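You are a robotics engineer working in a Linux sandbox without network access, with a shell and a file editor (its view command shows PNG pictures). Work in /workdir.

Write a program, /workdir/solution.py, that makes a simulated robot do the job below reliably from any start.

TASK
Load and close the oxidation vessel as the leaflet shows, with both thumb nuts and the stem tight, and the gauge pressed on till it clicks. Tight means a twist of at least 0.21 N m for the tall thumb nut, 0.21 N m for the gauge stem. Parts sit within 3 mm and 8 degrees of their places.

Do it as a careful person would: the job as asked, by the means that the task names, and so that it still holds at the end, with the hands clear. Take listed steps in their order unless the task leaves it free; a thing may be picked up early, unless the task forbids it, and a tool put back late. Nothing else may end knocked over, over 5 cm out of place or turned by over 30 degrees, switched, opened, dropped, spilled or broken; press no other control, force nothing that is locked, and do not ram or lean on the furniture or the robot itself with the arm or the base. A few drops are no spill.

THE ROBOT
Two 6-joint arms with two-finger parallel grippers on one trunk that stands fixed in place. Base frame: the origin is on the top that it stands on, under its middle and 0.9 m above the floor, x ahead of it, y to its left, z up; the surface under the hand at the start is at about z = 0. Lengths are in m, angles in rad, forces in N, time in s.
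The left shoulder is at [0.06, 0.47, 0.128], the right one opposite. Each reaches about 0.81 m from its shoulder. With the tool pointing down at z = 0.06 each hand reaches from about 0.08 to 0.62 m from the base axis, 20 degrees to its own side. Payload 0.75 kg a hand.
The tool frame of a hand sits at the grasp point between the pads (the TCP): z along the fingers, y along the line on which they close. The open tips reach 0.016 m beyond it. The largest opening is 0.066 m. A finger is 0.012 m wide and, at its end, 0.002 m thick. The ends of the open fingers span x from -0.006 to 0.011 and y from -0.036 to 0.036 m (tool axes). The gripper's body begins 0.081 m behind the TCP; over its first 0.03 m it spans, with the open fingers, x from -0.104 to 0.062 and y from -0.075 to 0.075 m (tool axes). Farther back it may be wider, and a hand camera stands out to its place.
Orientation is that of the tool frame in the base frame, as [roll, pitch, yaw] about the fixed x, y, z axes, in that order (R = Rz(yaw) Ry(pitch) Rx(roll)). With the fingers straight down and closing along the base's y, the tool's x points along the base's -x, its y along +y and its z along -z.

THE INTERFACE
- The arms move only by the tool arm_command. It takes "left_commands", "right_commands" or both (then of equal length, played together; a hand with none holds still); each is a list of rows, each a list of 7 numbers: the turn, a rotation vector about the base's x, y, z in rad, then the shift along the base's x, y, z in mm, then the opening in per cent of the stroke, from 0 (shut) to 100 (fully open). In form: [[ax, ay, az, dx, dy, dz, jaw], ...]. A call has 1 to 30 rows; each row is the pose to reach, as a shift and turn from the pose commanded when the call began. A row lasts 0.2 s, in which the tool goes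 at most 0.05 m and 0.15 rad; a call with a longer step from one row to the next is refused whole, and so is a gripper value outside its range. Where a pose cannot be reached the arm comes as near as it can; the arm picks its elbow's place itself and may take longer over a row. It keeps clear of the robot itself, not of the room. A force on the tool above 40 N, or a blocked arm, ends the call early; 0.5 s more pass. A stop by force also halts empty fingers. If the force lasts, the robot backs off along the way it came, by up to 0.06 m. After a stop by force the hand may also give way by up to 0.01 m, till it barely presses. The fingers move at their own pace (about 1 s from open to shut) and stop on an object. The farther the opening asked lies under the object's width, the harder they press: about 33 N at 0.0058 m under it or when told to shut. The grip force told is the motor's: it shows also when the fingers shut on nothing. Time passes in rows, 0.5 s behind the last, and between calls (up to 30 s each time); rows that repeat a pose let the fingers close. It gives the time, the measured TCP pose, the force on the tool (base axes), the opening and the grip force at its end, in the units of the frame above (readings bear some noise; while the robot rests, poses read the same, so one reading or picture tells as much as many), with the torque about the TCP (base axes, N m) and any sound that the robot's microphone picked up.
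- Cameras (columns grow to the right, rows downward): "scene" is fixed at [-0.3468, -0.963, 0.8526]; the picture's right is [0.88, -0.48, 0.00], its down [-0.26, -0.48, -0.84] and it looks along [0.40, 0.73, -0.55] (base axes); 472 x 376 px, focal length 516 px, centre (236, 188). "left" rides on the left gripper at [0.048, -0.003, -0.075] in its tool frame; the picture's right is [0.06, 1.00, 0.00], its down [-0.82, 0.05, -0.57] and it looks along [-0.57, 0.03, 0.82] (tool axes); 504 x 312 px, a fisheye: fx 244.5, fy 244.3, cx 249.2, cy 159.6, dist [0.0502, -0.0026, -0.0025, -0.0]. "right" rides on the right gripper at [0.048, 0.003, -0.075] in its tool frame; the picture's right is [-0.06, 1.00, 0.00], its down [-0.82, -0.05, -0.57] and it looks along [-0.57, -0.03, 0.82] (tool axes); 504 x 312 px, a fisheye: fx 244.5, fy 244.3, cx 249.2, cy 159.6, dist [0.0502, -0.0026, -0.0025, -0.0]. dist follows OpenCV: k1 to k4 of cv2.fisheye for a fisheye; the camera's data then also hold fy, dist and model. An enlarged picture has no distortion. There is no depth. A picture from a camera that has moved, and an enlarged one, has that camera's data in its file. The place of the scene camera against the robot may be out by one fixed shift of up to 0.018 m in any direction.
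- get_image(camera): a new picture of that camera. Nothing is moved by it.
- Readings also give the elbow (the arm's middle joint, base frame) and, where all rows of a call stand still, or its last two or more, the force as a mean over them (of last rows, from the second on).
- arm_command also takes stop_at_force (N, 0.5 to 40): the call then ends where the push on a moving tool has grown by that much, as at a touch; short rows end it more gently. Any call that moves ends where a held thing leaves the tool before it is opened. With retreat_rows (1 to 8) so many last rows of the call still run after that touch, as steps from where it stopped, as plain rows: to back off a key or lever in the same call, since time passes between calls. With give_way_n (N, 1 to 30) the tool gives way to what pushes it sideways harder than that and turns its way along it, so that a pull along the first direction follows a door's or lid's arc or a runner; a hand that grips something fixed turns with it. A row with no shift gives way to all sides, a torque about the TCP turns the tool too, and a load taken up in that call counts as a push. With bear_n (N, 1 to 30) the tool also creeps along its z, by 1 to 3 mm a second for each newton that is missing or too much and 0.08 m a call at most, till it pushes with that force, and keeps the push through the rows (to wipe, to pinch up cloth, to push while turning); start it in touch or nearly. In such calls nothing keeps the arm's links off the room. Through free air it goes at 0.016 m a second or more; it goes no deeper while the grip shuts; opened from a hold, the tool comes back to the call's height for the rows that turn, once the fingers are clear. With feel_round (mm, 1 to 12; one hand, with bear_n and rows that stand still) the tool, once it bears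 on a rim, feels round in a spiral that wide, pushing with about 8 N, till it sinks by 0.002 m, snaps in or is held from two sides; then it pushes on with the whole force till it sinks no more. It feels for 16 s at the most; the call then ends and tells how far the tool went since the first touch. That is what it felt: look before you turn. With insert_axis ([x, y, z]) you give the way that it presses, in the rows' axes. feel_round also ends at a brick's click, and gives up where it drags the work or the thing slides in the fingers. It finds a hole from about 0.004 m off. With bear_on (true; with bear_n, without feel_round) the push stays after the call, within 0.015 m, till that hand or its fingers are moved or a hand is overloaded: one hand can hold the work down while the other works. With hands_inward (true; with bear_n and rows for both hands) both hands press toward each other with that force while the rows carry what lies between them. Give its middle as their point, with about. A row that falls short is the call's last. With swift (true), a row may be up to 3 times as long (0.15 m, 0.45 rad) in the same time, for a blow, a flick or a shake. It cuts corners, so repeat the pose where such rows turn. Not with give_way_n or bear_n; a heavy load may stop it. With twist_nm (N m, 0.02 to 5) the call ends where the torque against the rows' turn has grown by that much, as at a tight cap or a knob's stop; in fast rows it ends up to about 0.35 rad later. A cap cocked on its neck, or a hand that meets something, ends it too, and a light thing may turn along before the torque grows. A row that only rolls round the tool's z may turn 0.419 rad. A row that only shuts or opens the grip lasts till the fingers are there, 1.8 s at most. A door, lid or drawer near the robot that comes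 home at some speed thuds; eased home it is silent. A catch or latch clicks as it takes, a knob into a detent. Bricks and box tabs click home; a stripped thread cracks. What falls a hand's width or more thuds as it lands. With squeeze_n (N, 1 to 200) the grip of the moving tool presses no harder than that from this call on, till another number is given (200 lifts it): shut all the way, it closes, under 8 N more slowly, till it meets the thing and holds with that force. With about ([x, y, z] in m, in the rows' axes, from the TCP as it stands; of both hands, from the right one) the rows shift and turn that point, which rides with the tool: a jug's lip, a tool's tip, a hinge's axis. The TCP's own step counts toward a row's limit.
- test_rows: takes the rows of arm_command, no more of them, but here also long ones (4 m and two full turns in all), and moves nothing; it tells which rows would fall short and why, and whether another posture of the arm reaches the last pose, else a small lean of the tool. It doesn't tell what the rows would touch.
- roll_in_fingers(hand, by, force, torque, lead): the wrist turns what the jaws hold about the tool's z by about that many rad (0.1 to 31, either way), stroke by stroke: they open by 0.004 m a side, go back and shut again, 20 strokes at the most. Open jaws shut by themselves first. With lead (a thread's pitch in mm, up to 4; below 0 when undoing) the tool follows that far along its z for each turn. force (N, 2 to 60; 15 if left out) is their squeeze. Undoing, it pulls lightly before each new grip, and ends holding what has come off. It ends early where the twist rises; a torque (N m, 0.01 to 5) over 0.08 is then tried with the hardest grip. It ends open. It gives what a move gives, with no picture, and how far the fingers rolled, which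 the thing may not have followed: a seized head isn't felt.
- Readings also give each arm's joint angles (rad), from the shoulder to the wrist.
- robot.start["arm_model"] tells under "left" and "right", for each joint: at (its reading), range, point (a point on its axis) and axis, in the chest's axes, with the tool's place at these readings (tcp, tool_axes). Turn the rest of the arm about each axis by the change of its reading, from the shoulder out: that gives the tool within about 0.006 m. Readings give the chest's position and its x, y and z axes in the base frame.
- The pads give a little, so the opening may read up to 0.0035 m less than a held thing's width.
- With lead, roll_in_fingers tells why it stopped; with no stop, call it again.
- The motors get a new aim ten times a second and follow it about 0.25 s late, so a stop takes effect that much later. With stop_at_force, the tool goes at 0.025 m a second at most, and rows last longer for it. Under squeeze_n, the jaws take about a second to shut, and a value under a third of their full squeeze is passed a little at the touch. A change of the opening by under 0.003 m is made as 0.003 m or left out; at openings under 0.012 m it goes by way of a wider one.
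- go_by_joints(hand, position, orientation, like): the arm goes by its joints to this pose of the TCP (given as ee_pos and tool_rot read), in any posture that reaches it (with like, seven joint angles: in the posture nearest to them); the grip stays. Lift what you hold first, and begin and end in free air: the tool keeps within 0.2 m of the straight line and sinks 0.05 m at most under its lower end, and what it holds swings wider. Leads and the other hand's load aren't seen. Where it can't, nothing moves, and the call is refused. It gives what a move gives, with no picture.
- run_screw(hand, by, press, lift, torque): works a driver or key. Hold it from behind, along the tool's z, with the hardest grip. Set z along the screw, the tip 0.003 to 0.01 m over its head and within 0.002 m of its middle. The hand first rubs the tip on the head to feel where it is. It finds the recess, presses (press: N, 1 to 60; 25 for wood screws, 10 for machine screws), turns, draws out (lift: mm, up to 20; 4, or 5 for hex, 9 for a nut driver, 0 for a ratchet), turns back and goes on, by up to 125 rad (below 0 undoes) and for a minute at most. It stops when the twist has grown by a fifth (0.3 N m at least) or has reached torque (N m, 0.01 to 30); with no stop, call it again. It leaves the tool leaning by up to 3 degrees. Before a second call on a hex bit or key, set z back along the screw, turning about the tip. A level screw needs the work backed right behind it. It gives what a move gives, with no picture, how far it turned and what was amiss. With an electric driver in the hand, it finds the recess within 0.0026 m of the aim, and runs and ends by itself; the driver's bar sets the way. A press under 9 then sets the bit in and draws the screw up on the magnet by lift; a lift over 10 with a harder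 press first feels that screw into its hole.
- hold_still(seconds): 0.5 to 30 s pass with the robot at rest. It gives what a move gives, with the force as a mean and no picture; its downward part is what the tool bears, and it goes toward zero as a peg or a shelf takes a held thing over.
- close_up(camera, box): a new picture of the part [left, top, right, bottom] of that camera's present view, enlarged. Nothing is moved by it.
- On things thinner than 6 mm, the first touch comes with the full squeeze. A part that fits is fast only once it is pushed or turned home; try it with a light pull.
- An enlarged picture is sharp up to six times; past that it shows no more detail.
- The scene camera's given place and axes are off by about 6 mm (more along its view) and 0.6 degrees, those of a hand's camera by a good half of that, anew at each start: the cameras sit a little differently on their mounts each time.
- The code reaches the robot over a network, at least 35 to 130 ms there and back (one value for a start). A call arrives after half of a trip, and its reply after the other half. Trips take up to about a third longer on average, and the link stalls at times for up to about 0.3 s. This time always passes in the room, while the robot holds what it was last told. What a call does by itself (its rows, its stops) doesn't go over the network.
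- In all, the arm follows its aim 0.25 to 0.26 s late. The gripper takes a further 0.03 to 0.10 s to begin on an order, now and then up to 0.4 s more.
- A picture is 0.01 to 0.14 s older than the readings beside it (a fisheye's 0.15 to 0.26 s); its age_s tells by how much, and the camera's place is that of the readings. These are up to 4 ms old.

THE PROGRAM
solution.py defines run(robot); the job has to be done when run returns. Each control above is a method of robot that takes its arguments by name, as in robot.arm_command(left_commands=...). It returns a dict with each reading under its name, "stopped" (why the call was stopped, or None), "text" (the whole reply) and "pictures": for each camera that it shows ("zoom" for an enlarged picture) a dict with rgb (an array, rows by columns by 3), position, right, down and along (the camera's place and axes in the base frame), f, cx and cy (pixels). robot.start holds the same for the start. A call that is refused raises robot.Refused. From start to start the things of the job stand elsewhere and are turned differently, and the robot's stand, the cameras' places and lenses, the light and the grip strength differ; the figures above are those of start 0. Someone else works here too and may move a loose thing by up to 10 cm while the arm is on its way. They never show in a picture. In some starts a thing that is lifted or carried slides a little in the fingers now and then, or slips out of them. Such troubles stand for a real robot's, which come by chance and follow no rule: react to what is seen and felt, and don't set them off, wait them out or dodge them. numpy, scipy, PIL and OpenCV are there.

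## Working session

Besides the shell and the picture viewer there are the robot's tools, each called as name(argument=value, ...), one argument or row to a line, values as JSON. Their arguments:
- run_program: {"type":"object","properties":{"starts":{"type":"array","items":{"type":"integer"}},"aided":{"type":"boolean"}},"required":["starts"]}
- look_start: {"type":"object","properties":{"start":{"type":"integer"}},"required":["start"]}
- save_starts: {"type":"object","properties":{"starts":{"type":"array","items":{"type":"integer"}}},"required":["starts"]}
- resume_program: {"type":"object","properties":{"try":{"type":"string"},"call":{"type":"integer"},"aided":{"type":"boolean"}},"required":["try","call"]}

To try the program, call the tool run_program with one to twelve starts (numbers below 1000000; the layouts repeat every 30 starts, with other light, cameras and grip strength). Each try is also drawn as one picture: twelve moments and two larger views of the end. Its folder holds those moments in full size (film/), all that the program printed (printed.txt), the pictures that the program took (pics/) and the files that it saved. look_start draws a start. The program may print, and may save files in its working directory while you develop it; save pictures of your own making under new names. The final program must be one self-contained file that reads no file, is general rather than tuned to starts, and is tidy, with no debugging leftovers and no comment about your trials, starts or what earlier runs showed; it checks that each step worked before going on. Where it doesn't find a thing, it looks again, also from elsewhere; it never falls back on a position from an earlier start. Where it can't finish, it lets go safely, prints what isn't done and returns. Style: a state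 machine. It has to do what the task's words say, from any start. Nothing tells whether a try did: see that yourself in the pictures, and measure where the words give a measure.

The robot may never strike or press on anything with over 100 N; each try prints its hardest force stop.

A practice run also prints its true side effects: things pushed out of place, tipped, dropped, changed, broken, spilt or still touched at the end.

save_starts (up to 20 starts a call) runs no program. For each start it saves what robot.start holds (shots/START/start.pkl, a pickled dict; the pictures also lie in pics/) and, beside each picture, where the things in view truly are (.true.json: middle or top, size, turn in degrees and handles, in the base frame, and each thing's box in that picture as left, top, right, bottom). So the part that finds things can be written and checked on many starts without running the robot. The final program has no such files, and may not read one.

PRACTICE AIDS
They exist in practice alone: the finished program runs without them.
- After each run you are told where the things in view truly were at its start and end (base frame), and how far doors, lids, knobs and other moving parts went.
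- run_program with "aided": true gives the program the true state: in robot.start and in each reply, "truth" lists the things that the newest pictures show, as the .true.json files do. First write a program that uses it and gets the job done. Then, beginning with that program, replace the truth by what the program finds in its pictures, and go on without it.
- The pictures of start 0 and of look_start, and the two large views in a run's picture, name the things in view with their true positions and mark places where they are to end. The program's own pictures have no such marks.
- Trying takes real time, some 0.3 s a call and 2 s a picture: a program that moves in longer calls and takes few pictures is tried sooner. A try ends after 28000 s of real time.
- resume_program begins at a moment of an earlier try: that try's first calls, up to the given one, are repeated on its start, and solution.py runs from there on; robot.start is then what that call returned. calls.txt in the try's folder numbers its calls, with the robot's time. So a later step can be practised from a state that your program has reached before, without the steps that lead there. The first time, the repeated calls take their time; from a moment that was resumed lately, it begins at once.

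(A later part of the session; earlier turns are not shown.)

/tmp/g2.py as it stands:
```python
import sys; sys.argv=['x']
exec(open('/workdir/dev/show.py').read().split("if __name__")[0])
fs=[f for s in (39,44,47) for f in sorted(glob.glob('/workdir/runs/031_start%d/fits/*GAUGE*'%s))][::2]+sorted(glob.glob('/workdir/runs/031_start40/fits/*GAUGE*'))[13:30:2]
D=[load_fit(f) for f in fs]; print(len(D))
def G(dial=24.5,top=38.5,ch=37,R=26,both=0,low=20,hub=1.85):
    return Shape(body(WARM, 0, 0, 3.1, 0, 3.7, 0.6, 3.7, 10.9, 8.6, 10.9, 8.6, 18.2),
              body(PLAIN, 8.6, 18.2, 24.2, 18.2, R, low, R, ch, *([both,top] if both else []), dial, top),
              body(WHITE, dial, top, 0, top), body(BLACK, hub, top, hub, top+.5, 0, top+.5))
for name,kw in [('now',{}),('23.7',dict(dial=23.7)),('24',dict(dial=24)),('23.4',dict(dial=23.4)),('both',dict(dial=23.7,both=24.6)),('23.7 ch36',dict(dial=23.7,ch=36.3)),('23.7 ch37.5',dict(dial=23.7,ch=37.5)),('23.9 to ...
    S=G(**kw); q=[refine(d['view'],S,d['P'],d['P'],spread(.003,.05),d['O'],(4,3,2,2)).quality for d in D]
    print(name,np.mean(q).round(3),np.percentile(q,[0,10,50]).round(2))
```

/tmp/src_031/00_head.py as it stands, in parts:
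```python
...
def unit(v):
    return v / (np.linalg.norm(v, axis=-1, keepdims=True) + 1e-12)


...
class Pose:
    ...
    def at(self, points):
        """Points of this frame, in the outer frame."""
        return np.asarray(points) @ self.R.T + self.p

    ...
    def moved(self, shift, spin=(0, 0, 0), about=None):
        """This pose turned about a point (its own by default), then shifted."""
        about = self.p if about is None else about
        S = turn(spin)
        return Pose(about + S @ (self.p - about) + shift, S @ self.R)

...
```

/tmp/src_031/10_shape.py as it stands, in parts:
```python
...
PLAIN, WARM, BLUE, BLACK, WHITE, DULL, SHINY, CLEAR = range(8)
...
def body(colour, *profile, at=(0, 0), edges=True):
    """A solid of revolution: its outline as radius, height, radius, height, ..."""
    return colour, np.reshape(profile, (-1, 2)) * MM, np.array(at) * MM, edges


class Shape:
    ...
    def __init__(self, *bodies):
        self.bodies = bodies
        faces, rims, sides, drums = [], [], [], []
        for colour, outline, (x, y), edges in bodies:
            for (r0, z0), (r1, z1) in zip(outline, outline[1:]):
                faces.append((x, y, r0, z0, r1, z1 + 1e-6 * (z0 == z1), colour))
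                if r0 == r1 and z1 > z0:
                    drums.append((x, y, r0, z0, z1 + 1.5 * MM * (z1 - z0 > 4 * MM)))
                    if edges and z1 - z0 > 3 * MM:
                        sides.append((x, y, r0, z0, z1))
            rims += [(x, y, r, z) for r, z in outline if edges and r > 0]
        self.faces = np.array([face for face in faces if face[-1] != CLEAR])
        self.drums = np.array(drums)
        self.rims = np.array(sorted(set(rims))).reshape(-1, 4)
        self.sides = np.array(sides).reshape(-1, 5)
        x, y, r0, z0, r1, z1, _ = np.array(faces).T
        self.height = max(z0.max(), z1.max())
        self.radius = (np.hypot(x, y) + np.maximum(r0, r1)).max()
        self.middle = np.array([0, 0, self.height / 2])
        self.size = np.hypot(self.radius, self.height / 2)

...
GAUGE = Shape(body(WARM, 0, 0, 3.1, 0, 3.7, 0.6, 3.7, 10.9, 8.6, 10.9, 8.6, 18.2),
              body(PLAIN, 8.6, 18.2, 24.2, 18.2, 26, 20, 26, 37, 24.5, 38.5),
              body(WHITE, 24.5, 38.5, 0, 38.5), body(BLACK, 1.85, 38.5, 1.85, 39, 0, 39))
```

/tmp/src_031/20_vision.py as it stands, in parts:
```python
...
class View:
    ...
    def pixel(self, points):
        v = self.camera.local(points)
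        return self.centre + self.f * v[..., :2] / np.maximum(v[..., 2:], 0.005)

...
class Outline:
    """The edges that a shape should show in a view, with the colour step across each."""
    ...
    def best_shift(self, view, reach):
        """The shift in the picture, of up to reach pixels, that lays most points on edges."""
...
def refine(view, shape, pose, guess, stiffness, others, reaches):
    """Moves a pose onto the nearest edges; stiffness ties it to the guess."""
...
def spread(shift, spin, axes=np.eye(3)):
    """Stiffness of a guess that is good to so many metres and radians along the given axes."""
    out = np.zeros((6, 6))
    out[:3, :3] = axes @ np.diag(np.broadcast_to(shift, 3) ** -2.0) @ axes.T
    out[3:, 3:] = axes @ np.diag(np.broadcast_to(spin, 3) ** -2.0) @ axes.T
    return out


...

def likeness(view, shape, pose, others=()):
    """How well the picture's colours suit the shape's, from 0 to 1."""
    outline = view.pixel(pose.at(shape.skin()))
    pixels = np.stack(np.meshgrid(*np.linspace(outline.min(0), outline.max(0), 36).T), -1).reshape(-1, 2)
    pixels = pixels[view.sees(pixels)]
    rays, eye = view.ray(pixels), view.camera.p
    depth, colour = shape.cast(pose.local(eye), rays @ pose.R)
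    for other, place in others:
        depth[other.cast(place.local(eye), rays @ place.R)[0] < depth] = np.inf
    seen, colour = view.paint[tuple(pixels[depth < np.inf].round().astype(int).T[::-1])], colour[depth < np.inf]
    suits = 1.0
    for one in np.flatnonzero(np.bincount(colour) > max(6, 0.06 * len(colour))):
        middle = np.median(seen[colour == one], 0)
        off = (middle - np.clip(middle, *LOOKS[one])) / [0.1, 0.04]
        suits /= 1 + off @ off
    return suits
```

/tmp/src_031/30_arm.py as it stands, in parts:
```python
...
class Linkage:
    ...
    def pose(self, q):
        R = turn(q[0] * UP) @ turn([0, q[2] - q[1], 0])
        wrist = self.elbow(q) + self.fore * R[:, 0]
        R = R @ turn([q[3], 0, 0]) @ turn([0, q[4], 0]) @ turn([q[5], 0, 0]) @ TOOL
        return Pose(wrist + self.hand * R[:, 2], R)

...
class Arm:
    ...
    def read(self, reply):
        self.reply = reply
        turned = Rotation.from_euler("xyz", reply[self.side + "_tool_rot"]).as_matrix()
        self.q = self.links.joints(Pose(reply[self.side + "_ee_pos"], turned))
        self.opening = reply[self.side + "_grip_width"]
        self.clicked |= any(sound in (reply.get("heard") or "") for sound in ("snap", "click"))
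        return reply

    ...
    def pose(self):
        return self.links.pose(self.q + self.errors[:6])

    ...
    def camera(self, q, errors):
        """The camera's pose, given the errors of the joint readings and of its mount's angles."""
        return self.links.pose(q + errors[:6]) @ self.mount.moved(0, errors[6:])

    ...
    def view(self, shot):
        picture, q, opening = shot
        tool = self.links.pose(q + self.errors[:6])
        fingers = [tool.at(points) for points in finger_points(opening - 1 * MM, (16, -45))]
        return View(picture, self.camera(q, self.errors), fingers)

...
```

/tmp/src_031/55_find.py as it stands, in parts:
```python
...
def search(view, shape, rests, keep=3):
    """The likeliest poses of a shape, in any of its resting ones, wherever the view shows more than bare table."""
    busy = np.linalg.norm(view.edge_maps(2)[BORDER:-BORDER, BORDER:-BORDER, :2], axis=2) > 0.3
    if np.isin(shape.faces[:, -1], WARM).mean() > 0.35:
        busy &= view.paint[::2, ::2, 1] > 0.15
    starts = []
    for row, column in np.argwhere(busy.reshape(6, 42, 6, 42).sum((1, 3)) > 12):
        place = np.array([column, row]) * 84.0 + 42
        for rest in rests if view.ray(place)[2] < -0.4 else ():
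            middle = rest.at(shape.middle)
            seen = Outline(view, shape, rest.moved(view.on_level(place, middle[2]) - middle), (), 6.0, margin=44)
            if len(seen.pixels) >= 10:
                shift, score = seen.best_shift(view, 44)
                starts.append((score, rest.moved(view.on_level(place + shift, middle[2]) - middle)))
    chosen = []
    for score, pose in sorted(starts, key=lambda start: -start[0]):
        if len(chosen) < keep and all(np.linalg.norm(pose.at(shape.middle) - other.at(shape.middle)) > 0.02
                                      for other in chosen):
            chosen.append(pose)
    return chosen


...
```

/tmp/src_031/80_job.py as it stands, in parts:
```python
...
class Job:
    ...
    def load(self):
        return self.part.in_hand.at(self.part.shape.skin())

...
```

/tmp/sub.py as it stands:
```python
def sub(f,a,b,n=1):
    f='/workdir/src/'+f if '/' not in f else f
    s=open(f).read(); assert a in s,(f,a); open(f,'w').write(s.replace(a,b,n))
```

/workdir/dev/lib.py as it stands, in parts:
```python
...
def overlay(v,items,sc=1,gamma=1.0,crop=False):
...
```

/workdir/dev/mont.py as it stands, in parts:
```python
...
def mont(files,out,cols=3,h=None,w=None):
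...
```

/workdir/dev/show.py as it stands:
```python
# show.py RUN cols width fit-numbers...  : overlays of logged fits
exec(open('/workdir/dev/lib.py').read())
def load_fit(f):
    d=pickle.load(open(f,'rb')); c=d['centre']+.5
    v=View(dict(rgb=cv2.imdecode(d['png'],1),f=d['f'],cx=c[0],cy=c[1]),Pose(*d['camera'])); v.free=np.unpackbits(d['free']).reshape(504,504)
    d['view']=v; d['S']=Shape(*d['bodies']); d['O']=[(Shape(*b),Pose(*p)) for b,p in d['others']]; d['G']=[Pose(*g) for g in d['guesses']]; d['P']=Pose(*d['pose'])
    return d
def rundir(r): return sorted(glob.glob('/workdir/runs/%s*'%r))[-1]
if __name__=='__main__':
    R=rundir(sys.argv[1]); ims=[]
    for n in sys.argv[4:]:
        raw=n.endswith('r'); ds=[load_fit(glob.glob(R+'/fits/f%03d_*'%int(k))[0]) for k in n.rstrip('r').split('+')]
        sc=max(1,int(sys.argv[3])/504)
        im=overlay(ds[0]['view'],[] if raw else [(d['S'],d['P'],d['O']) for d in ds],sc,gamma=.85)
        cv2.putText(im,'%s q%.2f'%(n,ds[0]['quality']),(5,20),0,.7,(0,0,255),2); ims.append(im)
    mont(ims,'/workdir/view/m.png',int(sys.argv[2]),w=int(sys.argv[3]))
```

```bash
cd /workdir; cat dev/sv.py; cat dev/t_find.py | head -40; cat dev/mock.py; cat dev/dbg.py
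```

```text
# helpers: load a saved survey (runs 022-024) into the current classes
exec(open('/workdir/dev/lib.py').read()); os.chdir('/tmp')
if 'log' not in globals():
    def log(*a):
        if os.environ.get('V'): print(*a)
NAMES={'liner':'glass liner','coil':'copper coil','cover':'white liner cover','spring':'hold-down spring','ring':'black seal ring','head':'steel vessel head','washer':'steel washer','nut':'tall thumb nut','gasket':'copper gasket','stem':'gauge stem','gauge':'pressure gauge'}
def calfile(k): return sorted(glob.glob('/workdir/runs/02[234]_start%d/snaps.pkl'%k))[-1].replace('snaps','cp_cal')
def load_scene(k):
    calls,S,D,_=pickle.load(open(calfile(k),'rb'))
    class R: start=S
    arms=[Arm(R,s) for s in('left','right')]
    def un(d):
        if d[0]=='Pic': return {**d[1],'rgb':cv2.imdecode(d[1]['rgb'],1)}
        return Pose(d[1],d[2]) if d[0]=='Pose' else arms[d[1]=='right'] if d[0]=='Arm' else [un(y) for y in d[1]] if d[0]=='L' else d[1]
    for a,d in zip(arms,D[3:5]):
        for key in('mount','errors'): setattr(a,key,un(d[key]))
    sc=Scene(arms); sc.vessel.pose=un(D[2]['pose']); sc.shots=un(D[0]['shots']); T={}
    for side,box,seen in pickle.load(open(calfile(k).replace('cp_cal','snaps'),'rb')):
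        for nm,ts in seen.items():
            for t in ts:
                L=T.setdefault(nm,[])
                if not any(np.linalg.norm(np.subtract(t['centre'],u['centre']))<.01 for u in L): L.append(t)
    sc.truth=T
    return sc
def load_found(k):
    sc=load_scene(k); P,B,L,_=pickle.load(open('/workdir/cal/found%d.pkl'%k,'rb'))
    for p,(pose,rib) in zip(sc.parts,P): p.pose=p.last_seen=pose and Pose(*pose); p.rib_heading=rib
    for b,pose in zip(sc.boards,B): b.pose=pose and Pose(*pose)
    sc.leaflet=Pose(*L); return sc
exec(open('/workdir/dev/sv.py').read())
for k in range(int(sys.argv[1]),30,int(sys.argv[2])):
    sc=load_scene(k); t0=time.time(); L=[]
    def log(*a): L.append(a)
    sc.leaflet,_=find_leaflet([a.view(s) for a,s in sc.shots],sc.vessel.pose); sc.locate(sc.parts,sc.shots)
    bad=[]
    for p in sc.parts:
        if p.pose is None: bad.append(p.name+' MISSING'); continue
        t=min(sc.truth[NAMES[p.name]],key=lambda t:np.linalg.norm(t['centre']-p.middle)); d=(p.middle-t['centre'])*1000
        if np.linalg.norm(d)>13 or abs(np.degrees(p.pose.lean)-t['tilt'])>14 or p.name=='head' and abs(wrap(p.pose.yaw-np.radians(t['yaw']),np.pi))>.1: bad.append('%s %s %d/%d'%(p.name,d.round(),np.degrees(p.pose.lean),t['tilt']))
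        if len(p.kind.ribs) and (p.rib_heading is None or abs(wrap(p.rib_heading-np.pi/2-np.radians(t['yaw'])))>.1): bad.append('%s rib %s'%(p.name,p.rib_heading))
    print(k,round(time.time()-t0),bad)
    pickle.dump(([(p.pose and (p.pose.p,p.pose.R),p.rib_heading) for p in sc.parts],[b.pose and (b.pose.p,b.pose.R) for b in sc.boards],(sc.leaflet.p,sc.leaflet.R),L),open('/workdir/cal/found%d.pkl'%k,'wb'))
# whole state machine with ideal kinematics and stubbed vision: finds Python errors and planning dead ends
exec(open('/workdir/dev/sv.py').read())
import traceback
class Mock:
    class Refused(Exception): pass
    def __init__(s,S): s.start=S; s.r={k:v for k,v in S.items()}; s.r.update(stopped=None,text=''); s.t=0; s.calls=0; s.pics=0
    def pose(s,side): return Pose(s.r[side+'_ee_pos'],rpy(s.r[side+'_tool_rot']))
    def arm_command(s,left_commands=None,right_commands=None,**o):
        side='left' if left_commands else 'right'; rows=np.array(left_commands or right_commands); assert 1<=len(rows)<=30,len(rows)
        prev=np.zeros(7); P=s.pose(side)
        for row in rows:
            d=turn_vector(turn(row[:3])@turn(prev[:3]).T); roll=np.linalg.norm(np.cross(d,P.axis))<.01 and not row[3:6].any()
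            assert np.linalg.norm(row[3:6]-prev[3:6])<=50 and np.linalg.norm(d)<=(.419 if roll else .15),(row,prev); prev=row
        P=P.moved(rows[-1,3:6]*MM,rows[-1,:3]); s.t+=.65+.2*len(rows); s.calls+=1
        s.r=dict(s.r,stopped=None,heard='snap' if 'bear_n' in o else None); s.r[side+'_moment']=[0,0,.35 if s.job.part.turns_left<.05 else .06]; s.r[side+'_ee_pos']=P.p; s.r[side+'_tool_rot']=Rotation.from_matrix(P.R).as_euler('xyz')
        s.r[side+'_grip_width']=rows[-1,6]*.00066 if rows[-1,6] else s.job.move.hold.width
        return s.r
    def roll_in_fingers(s,hand,**k): s.t+=20; s.r[hand+'_grip_width']=.04; return dict(s.r,stopped='the twist at the wrist rose to the torque asked for')
    def close_up(s,camera,box):
        a=s.job.arms[camera=='right']; C=s.pose(camera)@a.told_mount; s.pics+=1; s.t+=.3
        return dict(pictures=dict(zoom=dict(rgb=np.zeros((504,504,3),np.uint8),position=C.p,right=C.R[:,0],down=C.R[:,1],along=C.R[:,2],f=600,cx=252,cy=252)))
def fit(view,shape,guesses,*a,**k): return Fit(guesses[0],.8,300)
def tz(n): return []
def log(*a):
    if a[0]=='way': print('[way',job.state.__name__,job.part.name,a[1],']',end=' ')
PLAY=PLAY*0; Arm.order=lambda s,q:q
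for k in (range(int(sys.argv[1]),30,int(sys.argv[2])) if len(sys.argv)==3 else map(int,sys.argv[2:])):
    sc=load_found(k); t0=time.time(); r=Mock(pickle.load(open(calfile(k),'rb'))[1]); job=r.job=Job(r)
    S=job.scene; S.leaflet=sc.leaflet; S.vessel.pose=upright(sc.vessel.pose.p,np.pi/2)
    for a,b in zip(S.parts+S.boards,sc.parts+sc.boards): a.pose=a.last_seen=b.pose; a.rib_heading=getattr(b,'rib_heading',None)
    S.parts[5].pose=upright(S.parts[5].pose.p,np.radians(sc.truth[NAMES['head']][0]['yaw']))
    S.locate=lambda parts,*a,**k:[setattr(p,'pose',p.last_seen) for p in parts]
    S.seen=S.vessel.pose; job.state=job.choose; print('==',k,end=' ')
    try: job.run()
    except Exception: traceback.print_exc(limit=-3,file=sys.stdout)
    print('   sim %.0f s, %d moves, %d pics, cpu %.0f'%(r.t,r.calls,r.pics,time.time()-t0),flush=True)
exec(open('/workdir/dev/sv.py').read())
def setup(k,upto):
    sc=load_found(k)
    for a in sc.arms: a.errors=np.zeros(9)
    sc.vessel.pose=upright(sc.vessel.pose.p,np.pi/2)
    sc.parts[5].pose=upright(sc.parts[5].pose.p,np.radians(sc.truth[NAMES['head']][0]['yaw']))
    for p in sc.parts[:upto]: p.seated=True; p.pose=p.seat()
    sc.seen=sc.vessel.pose
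    return sc
```

```bash
cd /workdir; cat > /tmp/g3.py <<'E'
exec(open('/tmp/g2.py').read().split('for name,kw')[0])
from scipy.optimize import minimize
P=[d['P'] for d in D]
def ev(x,keep=False):
    S=G(dial=x[0],ch=x[1],low=x[2],top=38.5,hub=x[3]); F=[refine(d['view'],S,p,d['P'],spread(.004,.06),d['O'],(3,2)) for d,p in zip(D,P)]
    if keep: P[:]=[f.pose for f in F]
    return np.mean([f.quality for f in F]),np.percentile([f.quality for f in F],[0,10,50]).round(2)
x=np.array([23.7,37,20,1.85])
def multi(x):
    S=G(dial=x[0],ch=x[1],low=x[2],hub=x[3])
    for i,d in enumerate(D):
        way=unit(d['P'].p-d['view'].camera.p)
        P[i]=max([refine(d['view'],S,d['P'].moved(way*k*.0015),d['P'],spread(.004,.06),d['O'],(4,3,2,2)) for k in(-2,-1,0,1,2)],key=lambda f:f.quality).pose
for it in range(2):
    multi(x)
    for i,st in enumerate([.2,.3,.3,.15]):
        r=[(ev(x+st*k*np.eye(4)[i])[0],k) for k in(-2,-1,0,1,2)]; x=x+st*max(r)[1]*np.eye(4)[i]; print(i,np.round([a for a,_ in r],3),x,ev(x,True))
S=G(dial=x[0],ch=x[1],low=x[2],hub=x[3])
Q=[refine(d['view'],S,p,d['P'],spread(.004,.06),d['O'],(2,)).quality for d,p in zip(D,P)]; k=np.argsort(Q)
mont([overlay(D[i]['view'],[(S,P[i],D[i]['O'])],1.5,crop=True) for i in list(k[:4])+list(k[-12::6])],'/workdir/view/m.png',3,w=480); print([(fs[i][-28:],round(Q[i],2)) for i in k[:4]])
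E
OMP_NUM_THREADS=1 python3 /tmp/g3.py
```

```text
40
0 [0.613 0.691 0.65  0.588 0.558] [23.5  37.   20.    1.85] (np.float64(0.6905021498063595), array([0.3 , 0.51, 0.69]))
1 [0.614 0.636 0.694 0.706 0.628] [23.5  37.3  20.    1.85] (np.float64(0.7059637119346589), array([0.29, 0.5 , 0.73]))
2 [0.636 0.674 0.708 0.704 0.666] [23.5  37.3  20.    1.85] (np.float64(0.7077253142944799), array([0.29, 0.5 , 0.73]))
3 [0.687 0.701 0.708 0.683 0.658] [23.5  37.3  20.    1.85] (np.float64(0.7080837949354472), array([0.3 , 0.5 , 0.73]))
0 [0.553 0.633 0.691 0.62  0.56 ] [23.5  37.3  20.    1.85] (np.float64(0.6908362512146429), array([0.29, 0.45, 0.71]))
1 [0.617 0.678 0.691 0.62  0.552] [23.5  37.3  20.    1.85] (np.float64(0.6910231102660722), array([0.29, 0.45, 0.71]))
2 [0.624 0.66  0.691 0.688 0.653] [23.5  37.3  20.    1.85] (np.float64(0.6907417116776372), array([0.29, 0.45, 0.71]))
3 [0.669 0.684 0.691 0.667 0.643] [23.5  37.3  20.    1.85] (np.float64(0.6908610951934526), array([0.29, 0.45, 0.71]))
[('_start40/fits/f275_GAUGE.pkl', np.float64(0.29)), ('_start39/fits/f279_GAUGE.pkl', np.float64(0.39)), ('_start44/fits/f298_GAUGE.pkl', np.float64(0.41)), ('_start44/fits/f279_GAUGE.pkl', np.float64(0.45))]
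```

View /workdir/view/m.png

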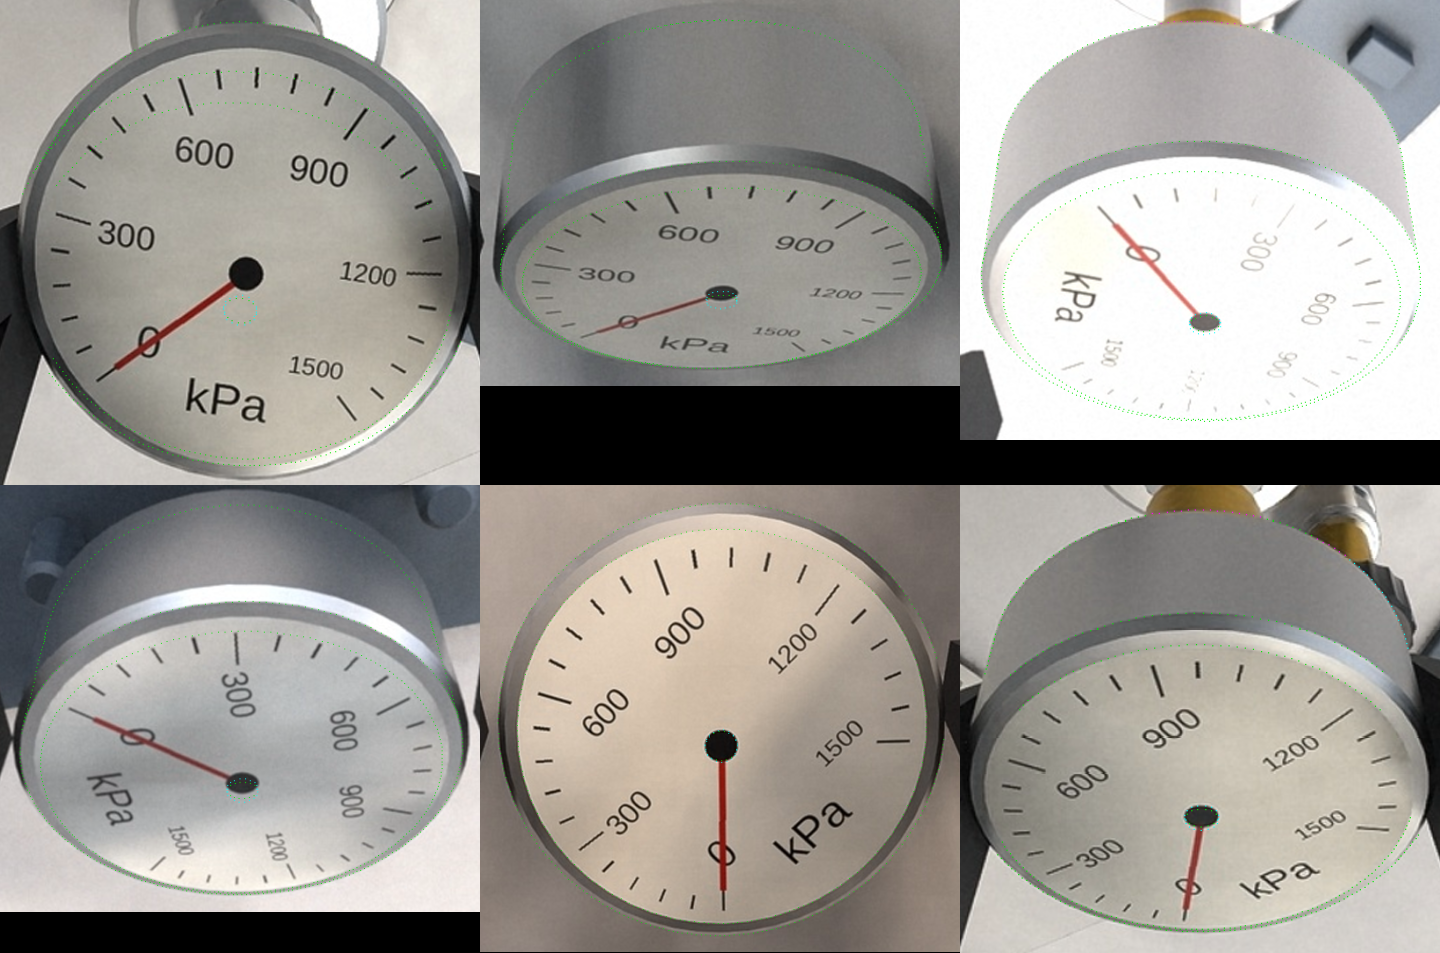

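```bash
cd /workdir; for s in 35 39; do grep -n -B7 "have lost" runs/031_start$s/log.txt | sed -e 's/  */ /g' -e 's/np.float64//g' | cut -c1-200 | head -26; done; grep -B6 "head does not go in" runs/031_start35/log.txt | sed -e 's/  */ /g' | cut -c1-200
```

```text
885-[692 1289] stroke -0.11 0.2507 [337.89 -31.51 153.72] 0.027 [6.2, 9.4, 1.9] [-28.0]
886-[693 1290] stroke -0.1337 0.4115 [338.11 -32.41 153.82] 0.027 [4.9, 7.9, 0.2] [-31.0]
887-[694 1291] stroke -0.1585 0.0686 [338.84 -33.83 153.28] 0.0267 [2.9, 4.9, -0.3] [-32.0]
888-[695 1292] stroke -0.1814 0.2105 [338.88 -35.35 153.09] 0.0267 [0.9, 0.9, 0.3] [-32.0]
889-[696 1293] stroke -0.2043 0.5823 [337.97 -39.39 153.15] 0.0223 [1.5, -1.0, 2.2] [-34.0]
890-[697 1294] stroke -0.2298 0.2415 [337.02 -41.01 154.34] 0.0188 [-2.5, -6.3, 1.7] [-36.0]
891-[698 1296] stroke -0.2548 -0.045 [336.13 -41.43 156.42] 0.0142 [-5.0, -7.4, 3.7] [-37.0]
892:[698 1296] TROUBLE tighten the fingers have lost the stem [([0.344, -0.028, 0.162], 3, 0.131, -37.0)]
--
945-[728 1348] STATE tighten stem right
946-[730 1351] stroke -0.3935 0.2703 [332.6 -31.58 153.19] 0.0273 [-1.3, 1.6, 0.0] [-38.0]
947-[731 1352] stroke -0.4181 0.2396 [330.98 -30.8 153.64] 0.027 [0.2, 2.1, -0.3] [-38.0]
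948-[732 1354] stroke -0.4409 0.3794 [330.75 -29.7 153.93] 0.027 [-0.6, 2.3, -0.2] [-38.0]
949-[733 1355] stroke -0.4653 0.2109 [329.11 -28.13 154.15] 0.0264 [-1.2, 2.9, -0.3] [-38.0]
950-[734 1356] stroke -0.4898 0.219 [324.33 -24.23 154.54] 0.0229 [0.3, 8.5, 0.1] [-37.0]
951-[735 1357] stroke -0.5123 0.341 [317.09 -17.93 155.99] 0.0 [-0.9, 11.9, -4.3] [-37.0]
952:[735 1357] TROUBLE tighten the fingers have lost the stem [([0.34, -0.033, 0.163], 2, 0.131, -37.0)]
617-[493 888] stroke -0.5176 0.1046 [187.44 -42.15 146.23] 0.0265 [0.9, 3.3, 0.4] [63.0, 51.0]
618-[494 889] stroke -0.5414 0.1816 [187.53 -42.24 146.15] 0.0265 [2.3, 5.0, 3.5] [63.0, 43.0]
619-[495 890] stroke -0.5665 0.1526 [187.33 -42.45 146.14] 0.0265 [1.2, 3.8, 1.7] [63.0, 34.0]
620-[496 892] stroke -0.5891 0.2696 [187.23 -42.54 146.06] 0.0265 [0.9, 3.1, -0.6] [64.0, 25.0]
621-[497 892] stroke -0.6131 0.327 [187.13 -42.74 146.06] 0.0265 [0.1, 2.5, -0.8] [66.0, 17.0]
622-[498 893] stroke -0.6365 0.3006 [186.82 -43.04 146.08] 0.0265 [0.2, 0.8, -0.6] [67.0, 11.0]
623-[503 905] stroke -0.6588 -0.0706 [202.6 -30.11 143.68] 0.0 [11.6, 25.5, -4.2] [74.0, 13.0]
624:[503 905] TROUBLE tighten the fingers have lost the nut [([0.19, 0.082, 0.122], 0, 0.102, 74.0), ([0.19, -0.042, 0.122], 0, 0.102, 13.0)]
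[210 384] f105_HEAD q 0.63 n 735 p [338.3 -29.8 96.9] d [-0. -0. -0.] lean 0.9
[210 384] f106_mix q 0.58 n 443 p [337.3 -29.5 0.1] d [-0.1 0.1 0. ] lean 0.6
[210 384] lowered [ 0.25 -0.78 4.77] wanted 0.0 0.9007 [2.3, 4.2, 7.8]
[212 386] f107_HEAD q 0.63 n 738 p [338.6 -28.8 97.4] d [ 0. 0. -0.1] lean 2.0
[212 386] f108_mix q 0.58 n 421 p [337.2 -29.2 0. ] d [-0. 0.7 -0.1] lean 0.9
[212 386] lowered [ 0.56 -0.73 5.4 ] wanted 0.0 1.975 [0.2, 3.3, 14.8]
[212 386] TROUBLE insert the head does not go in [([0.34, -0.03, 0.121], 2, 0.093, 90.0)]
```

```bash
cd /workdir; cat /tmp/sub.py; cat > /tmp/p1.py <<'E'
exec(open('/tmp/sub.py').read())
# shapes
sub('10_shape.py','''              body(PLAIN, 8.6, 18.2, 24.2, 18.2, 26, 20, 26, 37, 24.5, 38.5),
              body(WHITE, 24.5, 38.5, 0, 38.5),''','''              body(PLAIN, 8.6, 18.2, 24.2, 18.2, 26, 20, 26, 37.3, 23.5, 38.5),
              body(WHITE, 23.5, 38.5, 0, 38.5),''')
sub('10_shape.py','''        x, y, r0, z0, r1, z1, _ = np.array(faces).T
''','''        x, y, r0, z0, r1, z1, colour = np.array(faces).T
        self.warm_share = np.average(colour == WARM, weights=(r0 + r1) * np.hypot(r1 - r0, z1 - z0))
''')
sub('55_find.py','''np.isin(shape.faces[:, -1], WARM).mean() > 0.35''','''shape.warm_share > 0.2''')
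# fit
s=open('/workdir/src/20_vision.py').read()
a=s.index('def fit(view'); b=s.index('def likeness')
s=s[:a]+'''def slide(view, shape, pose, stiffness, others):
    """Slides a pose across the view to where its outline lies best on edges; gives a score and that pose."""
    middle, eye = pose.at(shape.middle), view.camera.p
    seen = Outline(view, shape, pose, others, 6.0)
    if len(seen.pixels) < 10:
        return 0.0, pose
    across = np.eye(3) - np.outer(unit(middle - eye), unit(middle - eye))
    doubt = np.sqrt(np.linalg.eigvalsh(across @ np.linalg.inv(stiffness)[:3, :3] @ across)[-1])
    shift, score = seen.best_shift(view, np.clip(2.5 * doubt * view.f / np.linalg.norm(middle - eye), 4, 150))
    ray = view.ray(view.pixel(middle) + shift)
    length = (ray @ stiffness[:3, :3] @ (middle - eye)) / (ray @ stiffness[:3, :3] @ ray)
    return score, pose.moved(eye + ray * length - middle)


def fit(view, shape, guesses, stiffness, others=(), tries=4):
    """The pose near one of the guesses at which the shape best matches the view."""
    if len(guesses) > 5:
        guesses = sorted(guesses, key=lambda guess: -slide(view, shape, guess, stiffness, others)[0])[:5]
    starts = []
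    for guess in guesses:
        sight = guess.at(shape.middle) - view.camera.p
        distance, way = np.linalg.norm(sight), unit(sight)
        deep = 1 / np.sqrt(way @ stiffness[:3, :3] @ way)
        notch = 2.5 * distance ** 2 / (view.f * shape.size)
        notches = min(4, int(2.2 * deep / notch))
        starts += [(*slide(view, shape, guess.moved(way * k * max(notch, 0.5 * deep)), stiffness, others), guess)
                   for k in range(-notches, notches + 1)]
    starts.sort(key=lambda start: -start[0])
    fits = [refine(view, shape, pose, guess, stiffness, others, (6, 4, 3, 2, 2)) for _, pose, guess in starts[:tries]]
    return max(fits, key=lambda found: found.quality - 0.002 * found.cost)


def fit_anyhow(view, shape, guess, stiffness, wilder, looser, others):
    """Fits a shape where it is expected, unless one of the wilder guesses suits the view clearly better."""
    found = fit(view, shape, [guess], stiffness, others)
    other = fit(view, shape, wilder, looser, others, tries=8) if found.quality < 0.62 else found
    return other if other.quality > found.quality + 0.07 else found


'''+s[b:]
open('/workdir/src/20_vision.py','w').write(s)
E
python3 /tmp/p1.py; cat > /tmp/h1.py <<'E'
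# narrow vs wide in-hand fits against the truth's tilt
import sys; K=int(sys.argv[1]); sys.argv=['x']
exec(open('/workdir/dev/show.py').read().split("if __name__")[0])
NAMES={'LINER':'glass liner','COIL':'copper coil','COVER':'white liner cover','SPRING':'hold-down spring','RING':'black seal ring','HEAD':'steel vessel head','WASHER':'steel washer','NUT':'tall thumb nut','GASKET':'copper gasket','STEM':'gauge stem','GAUGE':'pressure gauge'}
out=[]
for R in sorted(glob.glob('/workdir/runs/031_*'))[K::2]:
    prev=None
    for f in sorted(glob.glob(R+'/fits/*.pkl')):
        if '_mix' in f or 'VESSEL' in f: continue
        st=pickle.load(open(f,'rb'))['state']; first=st!=prev; prev=st
        if not(first and st in('align','set_down','lift')): continue
        d=load_fit(f); v=d['view']; S=globals()[d['shape']]; g=d['G'][0]
        w,V=np.linalg.eigh(d['stiffness'][:3,:3]); y=V[:,2]; x=unit(np.cross(y,v.camera.R[:,2])); Rt=np.c_[x,y,np.cross(x,y)]
        grip=v.camera.at(np.array([0,0,0]))+0; 
        mid=g.at(S.middle); z=v.camera.R@np.array([0,-.57,.82]); x=unit(np.cross(y,z)); grip=mid+np.zeros(3)
        if d['shape'] in('LINER','COIL'): grip=g.at([0,0,S.height-.004])
        n=fit(v,S,[g],spread((.001,.0005,.001),(.015,.03,.03),Rt),d['O'])
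        wd=fit(v,S,[g.moved(0,s*y,grip) for s in(0,-.2,.2,-.4,.4)],spread((.004,.0005,.004),(.015,.1,.03),Rt),d['O'],8)
        T=d['truth'].get(NAMES[d['shape']],[]); t=min(T,key=lambda t:np.linalg.norm(t['centre']-mid)) if T else None
        out.append((R[-2:],f.split('/')[-1][1:4],d['shape'],st,n.quality,wd.quality,np.degrees(n.pose.lean),np.degrees(wd.pose.lean),t['tilt'] if t else -1,np.linalg.norm(n.pose.at(S.middle)-wd.pose.at(S.middle))*1000,(n.pose.at(S.middle)[2]-t['centre'][2])*1000 if t else 0,(wd.pose.at(S.middle)[2]-t['centre'][2])*1000 if t else 0))
pickle.dump(out,open('/tmp/h1_%d.pkl'%K,'wb'))
E
export OMP_NUM_THREADS=1 OPENBLAS_NUM_THREADS=1; time (python3 /tmp/h1.py 0 & python3 /tmp/h1.py 1; wait); python3 - <<'E'
import pickle
X=pickle.load(open('/tmp/h1_0.pkl','rb'))+pickle.load(open('/tmp/h1_1.pkl','rb')); print(len(X))
for x in sorted(X,key=lambda x:x[4]-x[5])[:32]: print('%s %s %-6s %-8s q %.2f %.2f lean %.0f %.0f true %d  d %.1f dz %.1f %.1f'%x)
E
```

```text
def sub(f,a,b,n=1):
    f='/workdir/src/'+f if '/' not in f else f
    s=open(f).read(); assert a in s,(f,a); open(f,'w').write(s.replace(a,b,n))
349
47 290 GAUGE  align    q 0.49 0.83 lean 2 1 true 1  d 2.6 dz -0.6 1.6
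40 268 GAUGE  lift     q 0.22 0.50 lean 32 6 true 1  d 2.8 dz 3.9 1.1
47 055 COVER  align    q 0.23 0.48 lean 1 1 true 1  d 4.2 dz 1.7 -1.9
40 277 GAUGE  set_down q 0.28 0.53 lean 31 9 true 11  d 6.6 dz 4.8 -1.3
35 154 NUT    set_down q 0.52 0.69 lean 0 3 true 4  d 0.4 dz 1.3 1.1
40 269 GAUGE  align    q 0.27 0.43 lean 1 24 true 30  d 5.5 dz 4.4 1.3
47 289 GAUGE  lift     q 0.45 0.60 lean 2 1 true 1  d 3.0 dz -1.0 1.5
57 067 SPRING align    q 0.43 0.54 lean 1 1 true 2  d 5.1 dz -3.1 1.1
35 065 SPRING align    q 0.51 0.61 lean 1 13 true 0  d 1.6 dz -0.5 0.6
52 072 SPRING align    q 0.51 0.60 lean 1 14 true 1  d 1.9 dz -0.5 0.9
40 071 SPRING align    q 0.50 0.59 lean 1 13 true 1  d 4.8 dz -2.2 1.3
47 086 RING   lift     q 0.21 0.29 lean 2 14 true 13  d 5.1 dz 4.7 9.7
31 065 SPRING lift     q 0.52 0.60 lean 2 22 true 1  d 3.0 dz -4.2 -2.3
31 066 SPRING align    q 0.52 0.59 lean 1 9 true 2  d 1.5 dz -4.9 -3.6
47 121 WASHER align    q 0.57 0.63 lean 0 5 true 1  d 3.0 dz -2.9 -0.3
35 153 NUT    lift     q 0.48 0.55 lean 90 85 true 85  d 2.1 dz -0.7 -2.6
55 076 SPRING align    q 0.50 0.56 lean 0 22 true 2  d 3.5 dz -1.1 -4.6
35 138 WASHER lift     q 0.56 0.61 lean 1 4 true 1  d 1.5 dz 2.3 3.7
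39 070 SPRING align    q 0.54 0.58 lean 1 21 true 2  d 6.5 dz -3.8 1.3
57 037 COIL   align    q 0.67 0.71 lean 0 0 true 1  d 0.9 dz -1.8 -0.9
49 065 SPRING align    q 0.58 0.62 lean 1 2 true 1  d 0.8 dz -0.1 -0.8
52 114 WASHER align    q 0.49 0.53 lean 1 8 true 0  d 4.1 dz -1.0 -4.6
52 128 WASHER align    q 0.66 0.70 lean 0 2 true 3  d 1.3 dz -1.0 -2.1
40 139 NUT    set_down q 0.69 0.73 lean 1 1 true 2  d 0.2 dz -0.7 -0.8
35 125 WASHER align    q 0.51 0.54 lean 0 0 true 4  d 0.7 dz 0.5 -0.1
47 087 RING   align    q 0.27 0.31 lean 2 8 true 14  d 2.8 dz 4.0 6.8
35 124 WASHER lift     q 0.54 0.57 lean 3 4 true 1  d 0.9 dz -0.3 0.5
55 124 WASHER align    q 0.56 0.59 lean 1 1 true 1  d 0.7 dz -1.1 -1.7
49 133 WASHER align    q 0.60 0.63 lean 1 6 true 2  d 2.2 dz -0.4 1.6
44 125 WASHER lift     q 0.62 0.64 lean 2 3 true 1  d 1.0 dz -0.9 -0.0
31 112 WASHER align    q 0.57 0.60 lean 1 2 true 0  d 0.3 dz -2.1 -1.8
34 086 SPRING align    q 0.58 0.60 lean 1 11 true 1  d 0.8 dz -1.5 -2.1
real	0m48.093s
user	1m27.765s
sys	0m0.668s
```

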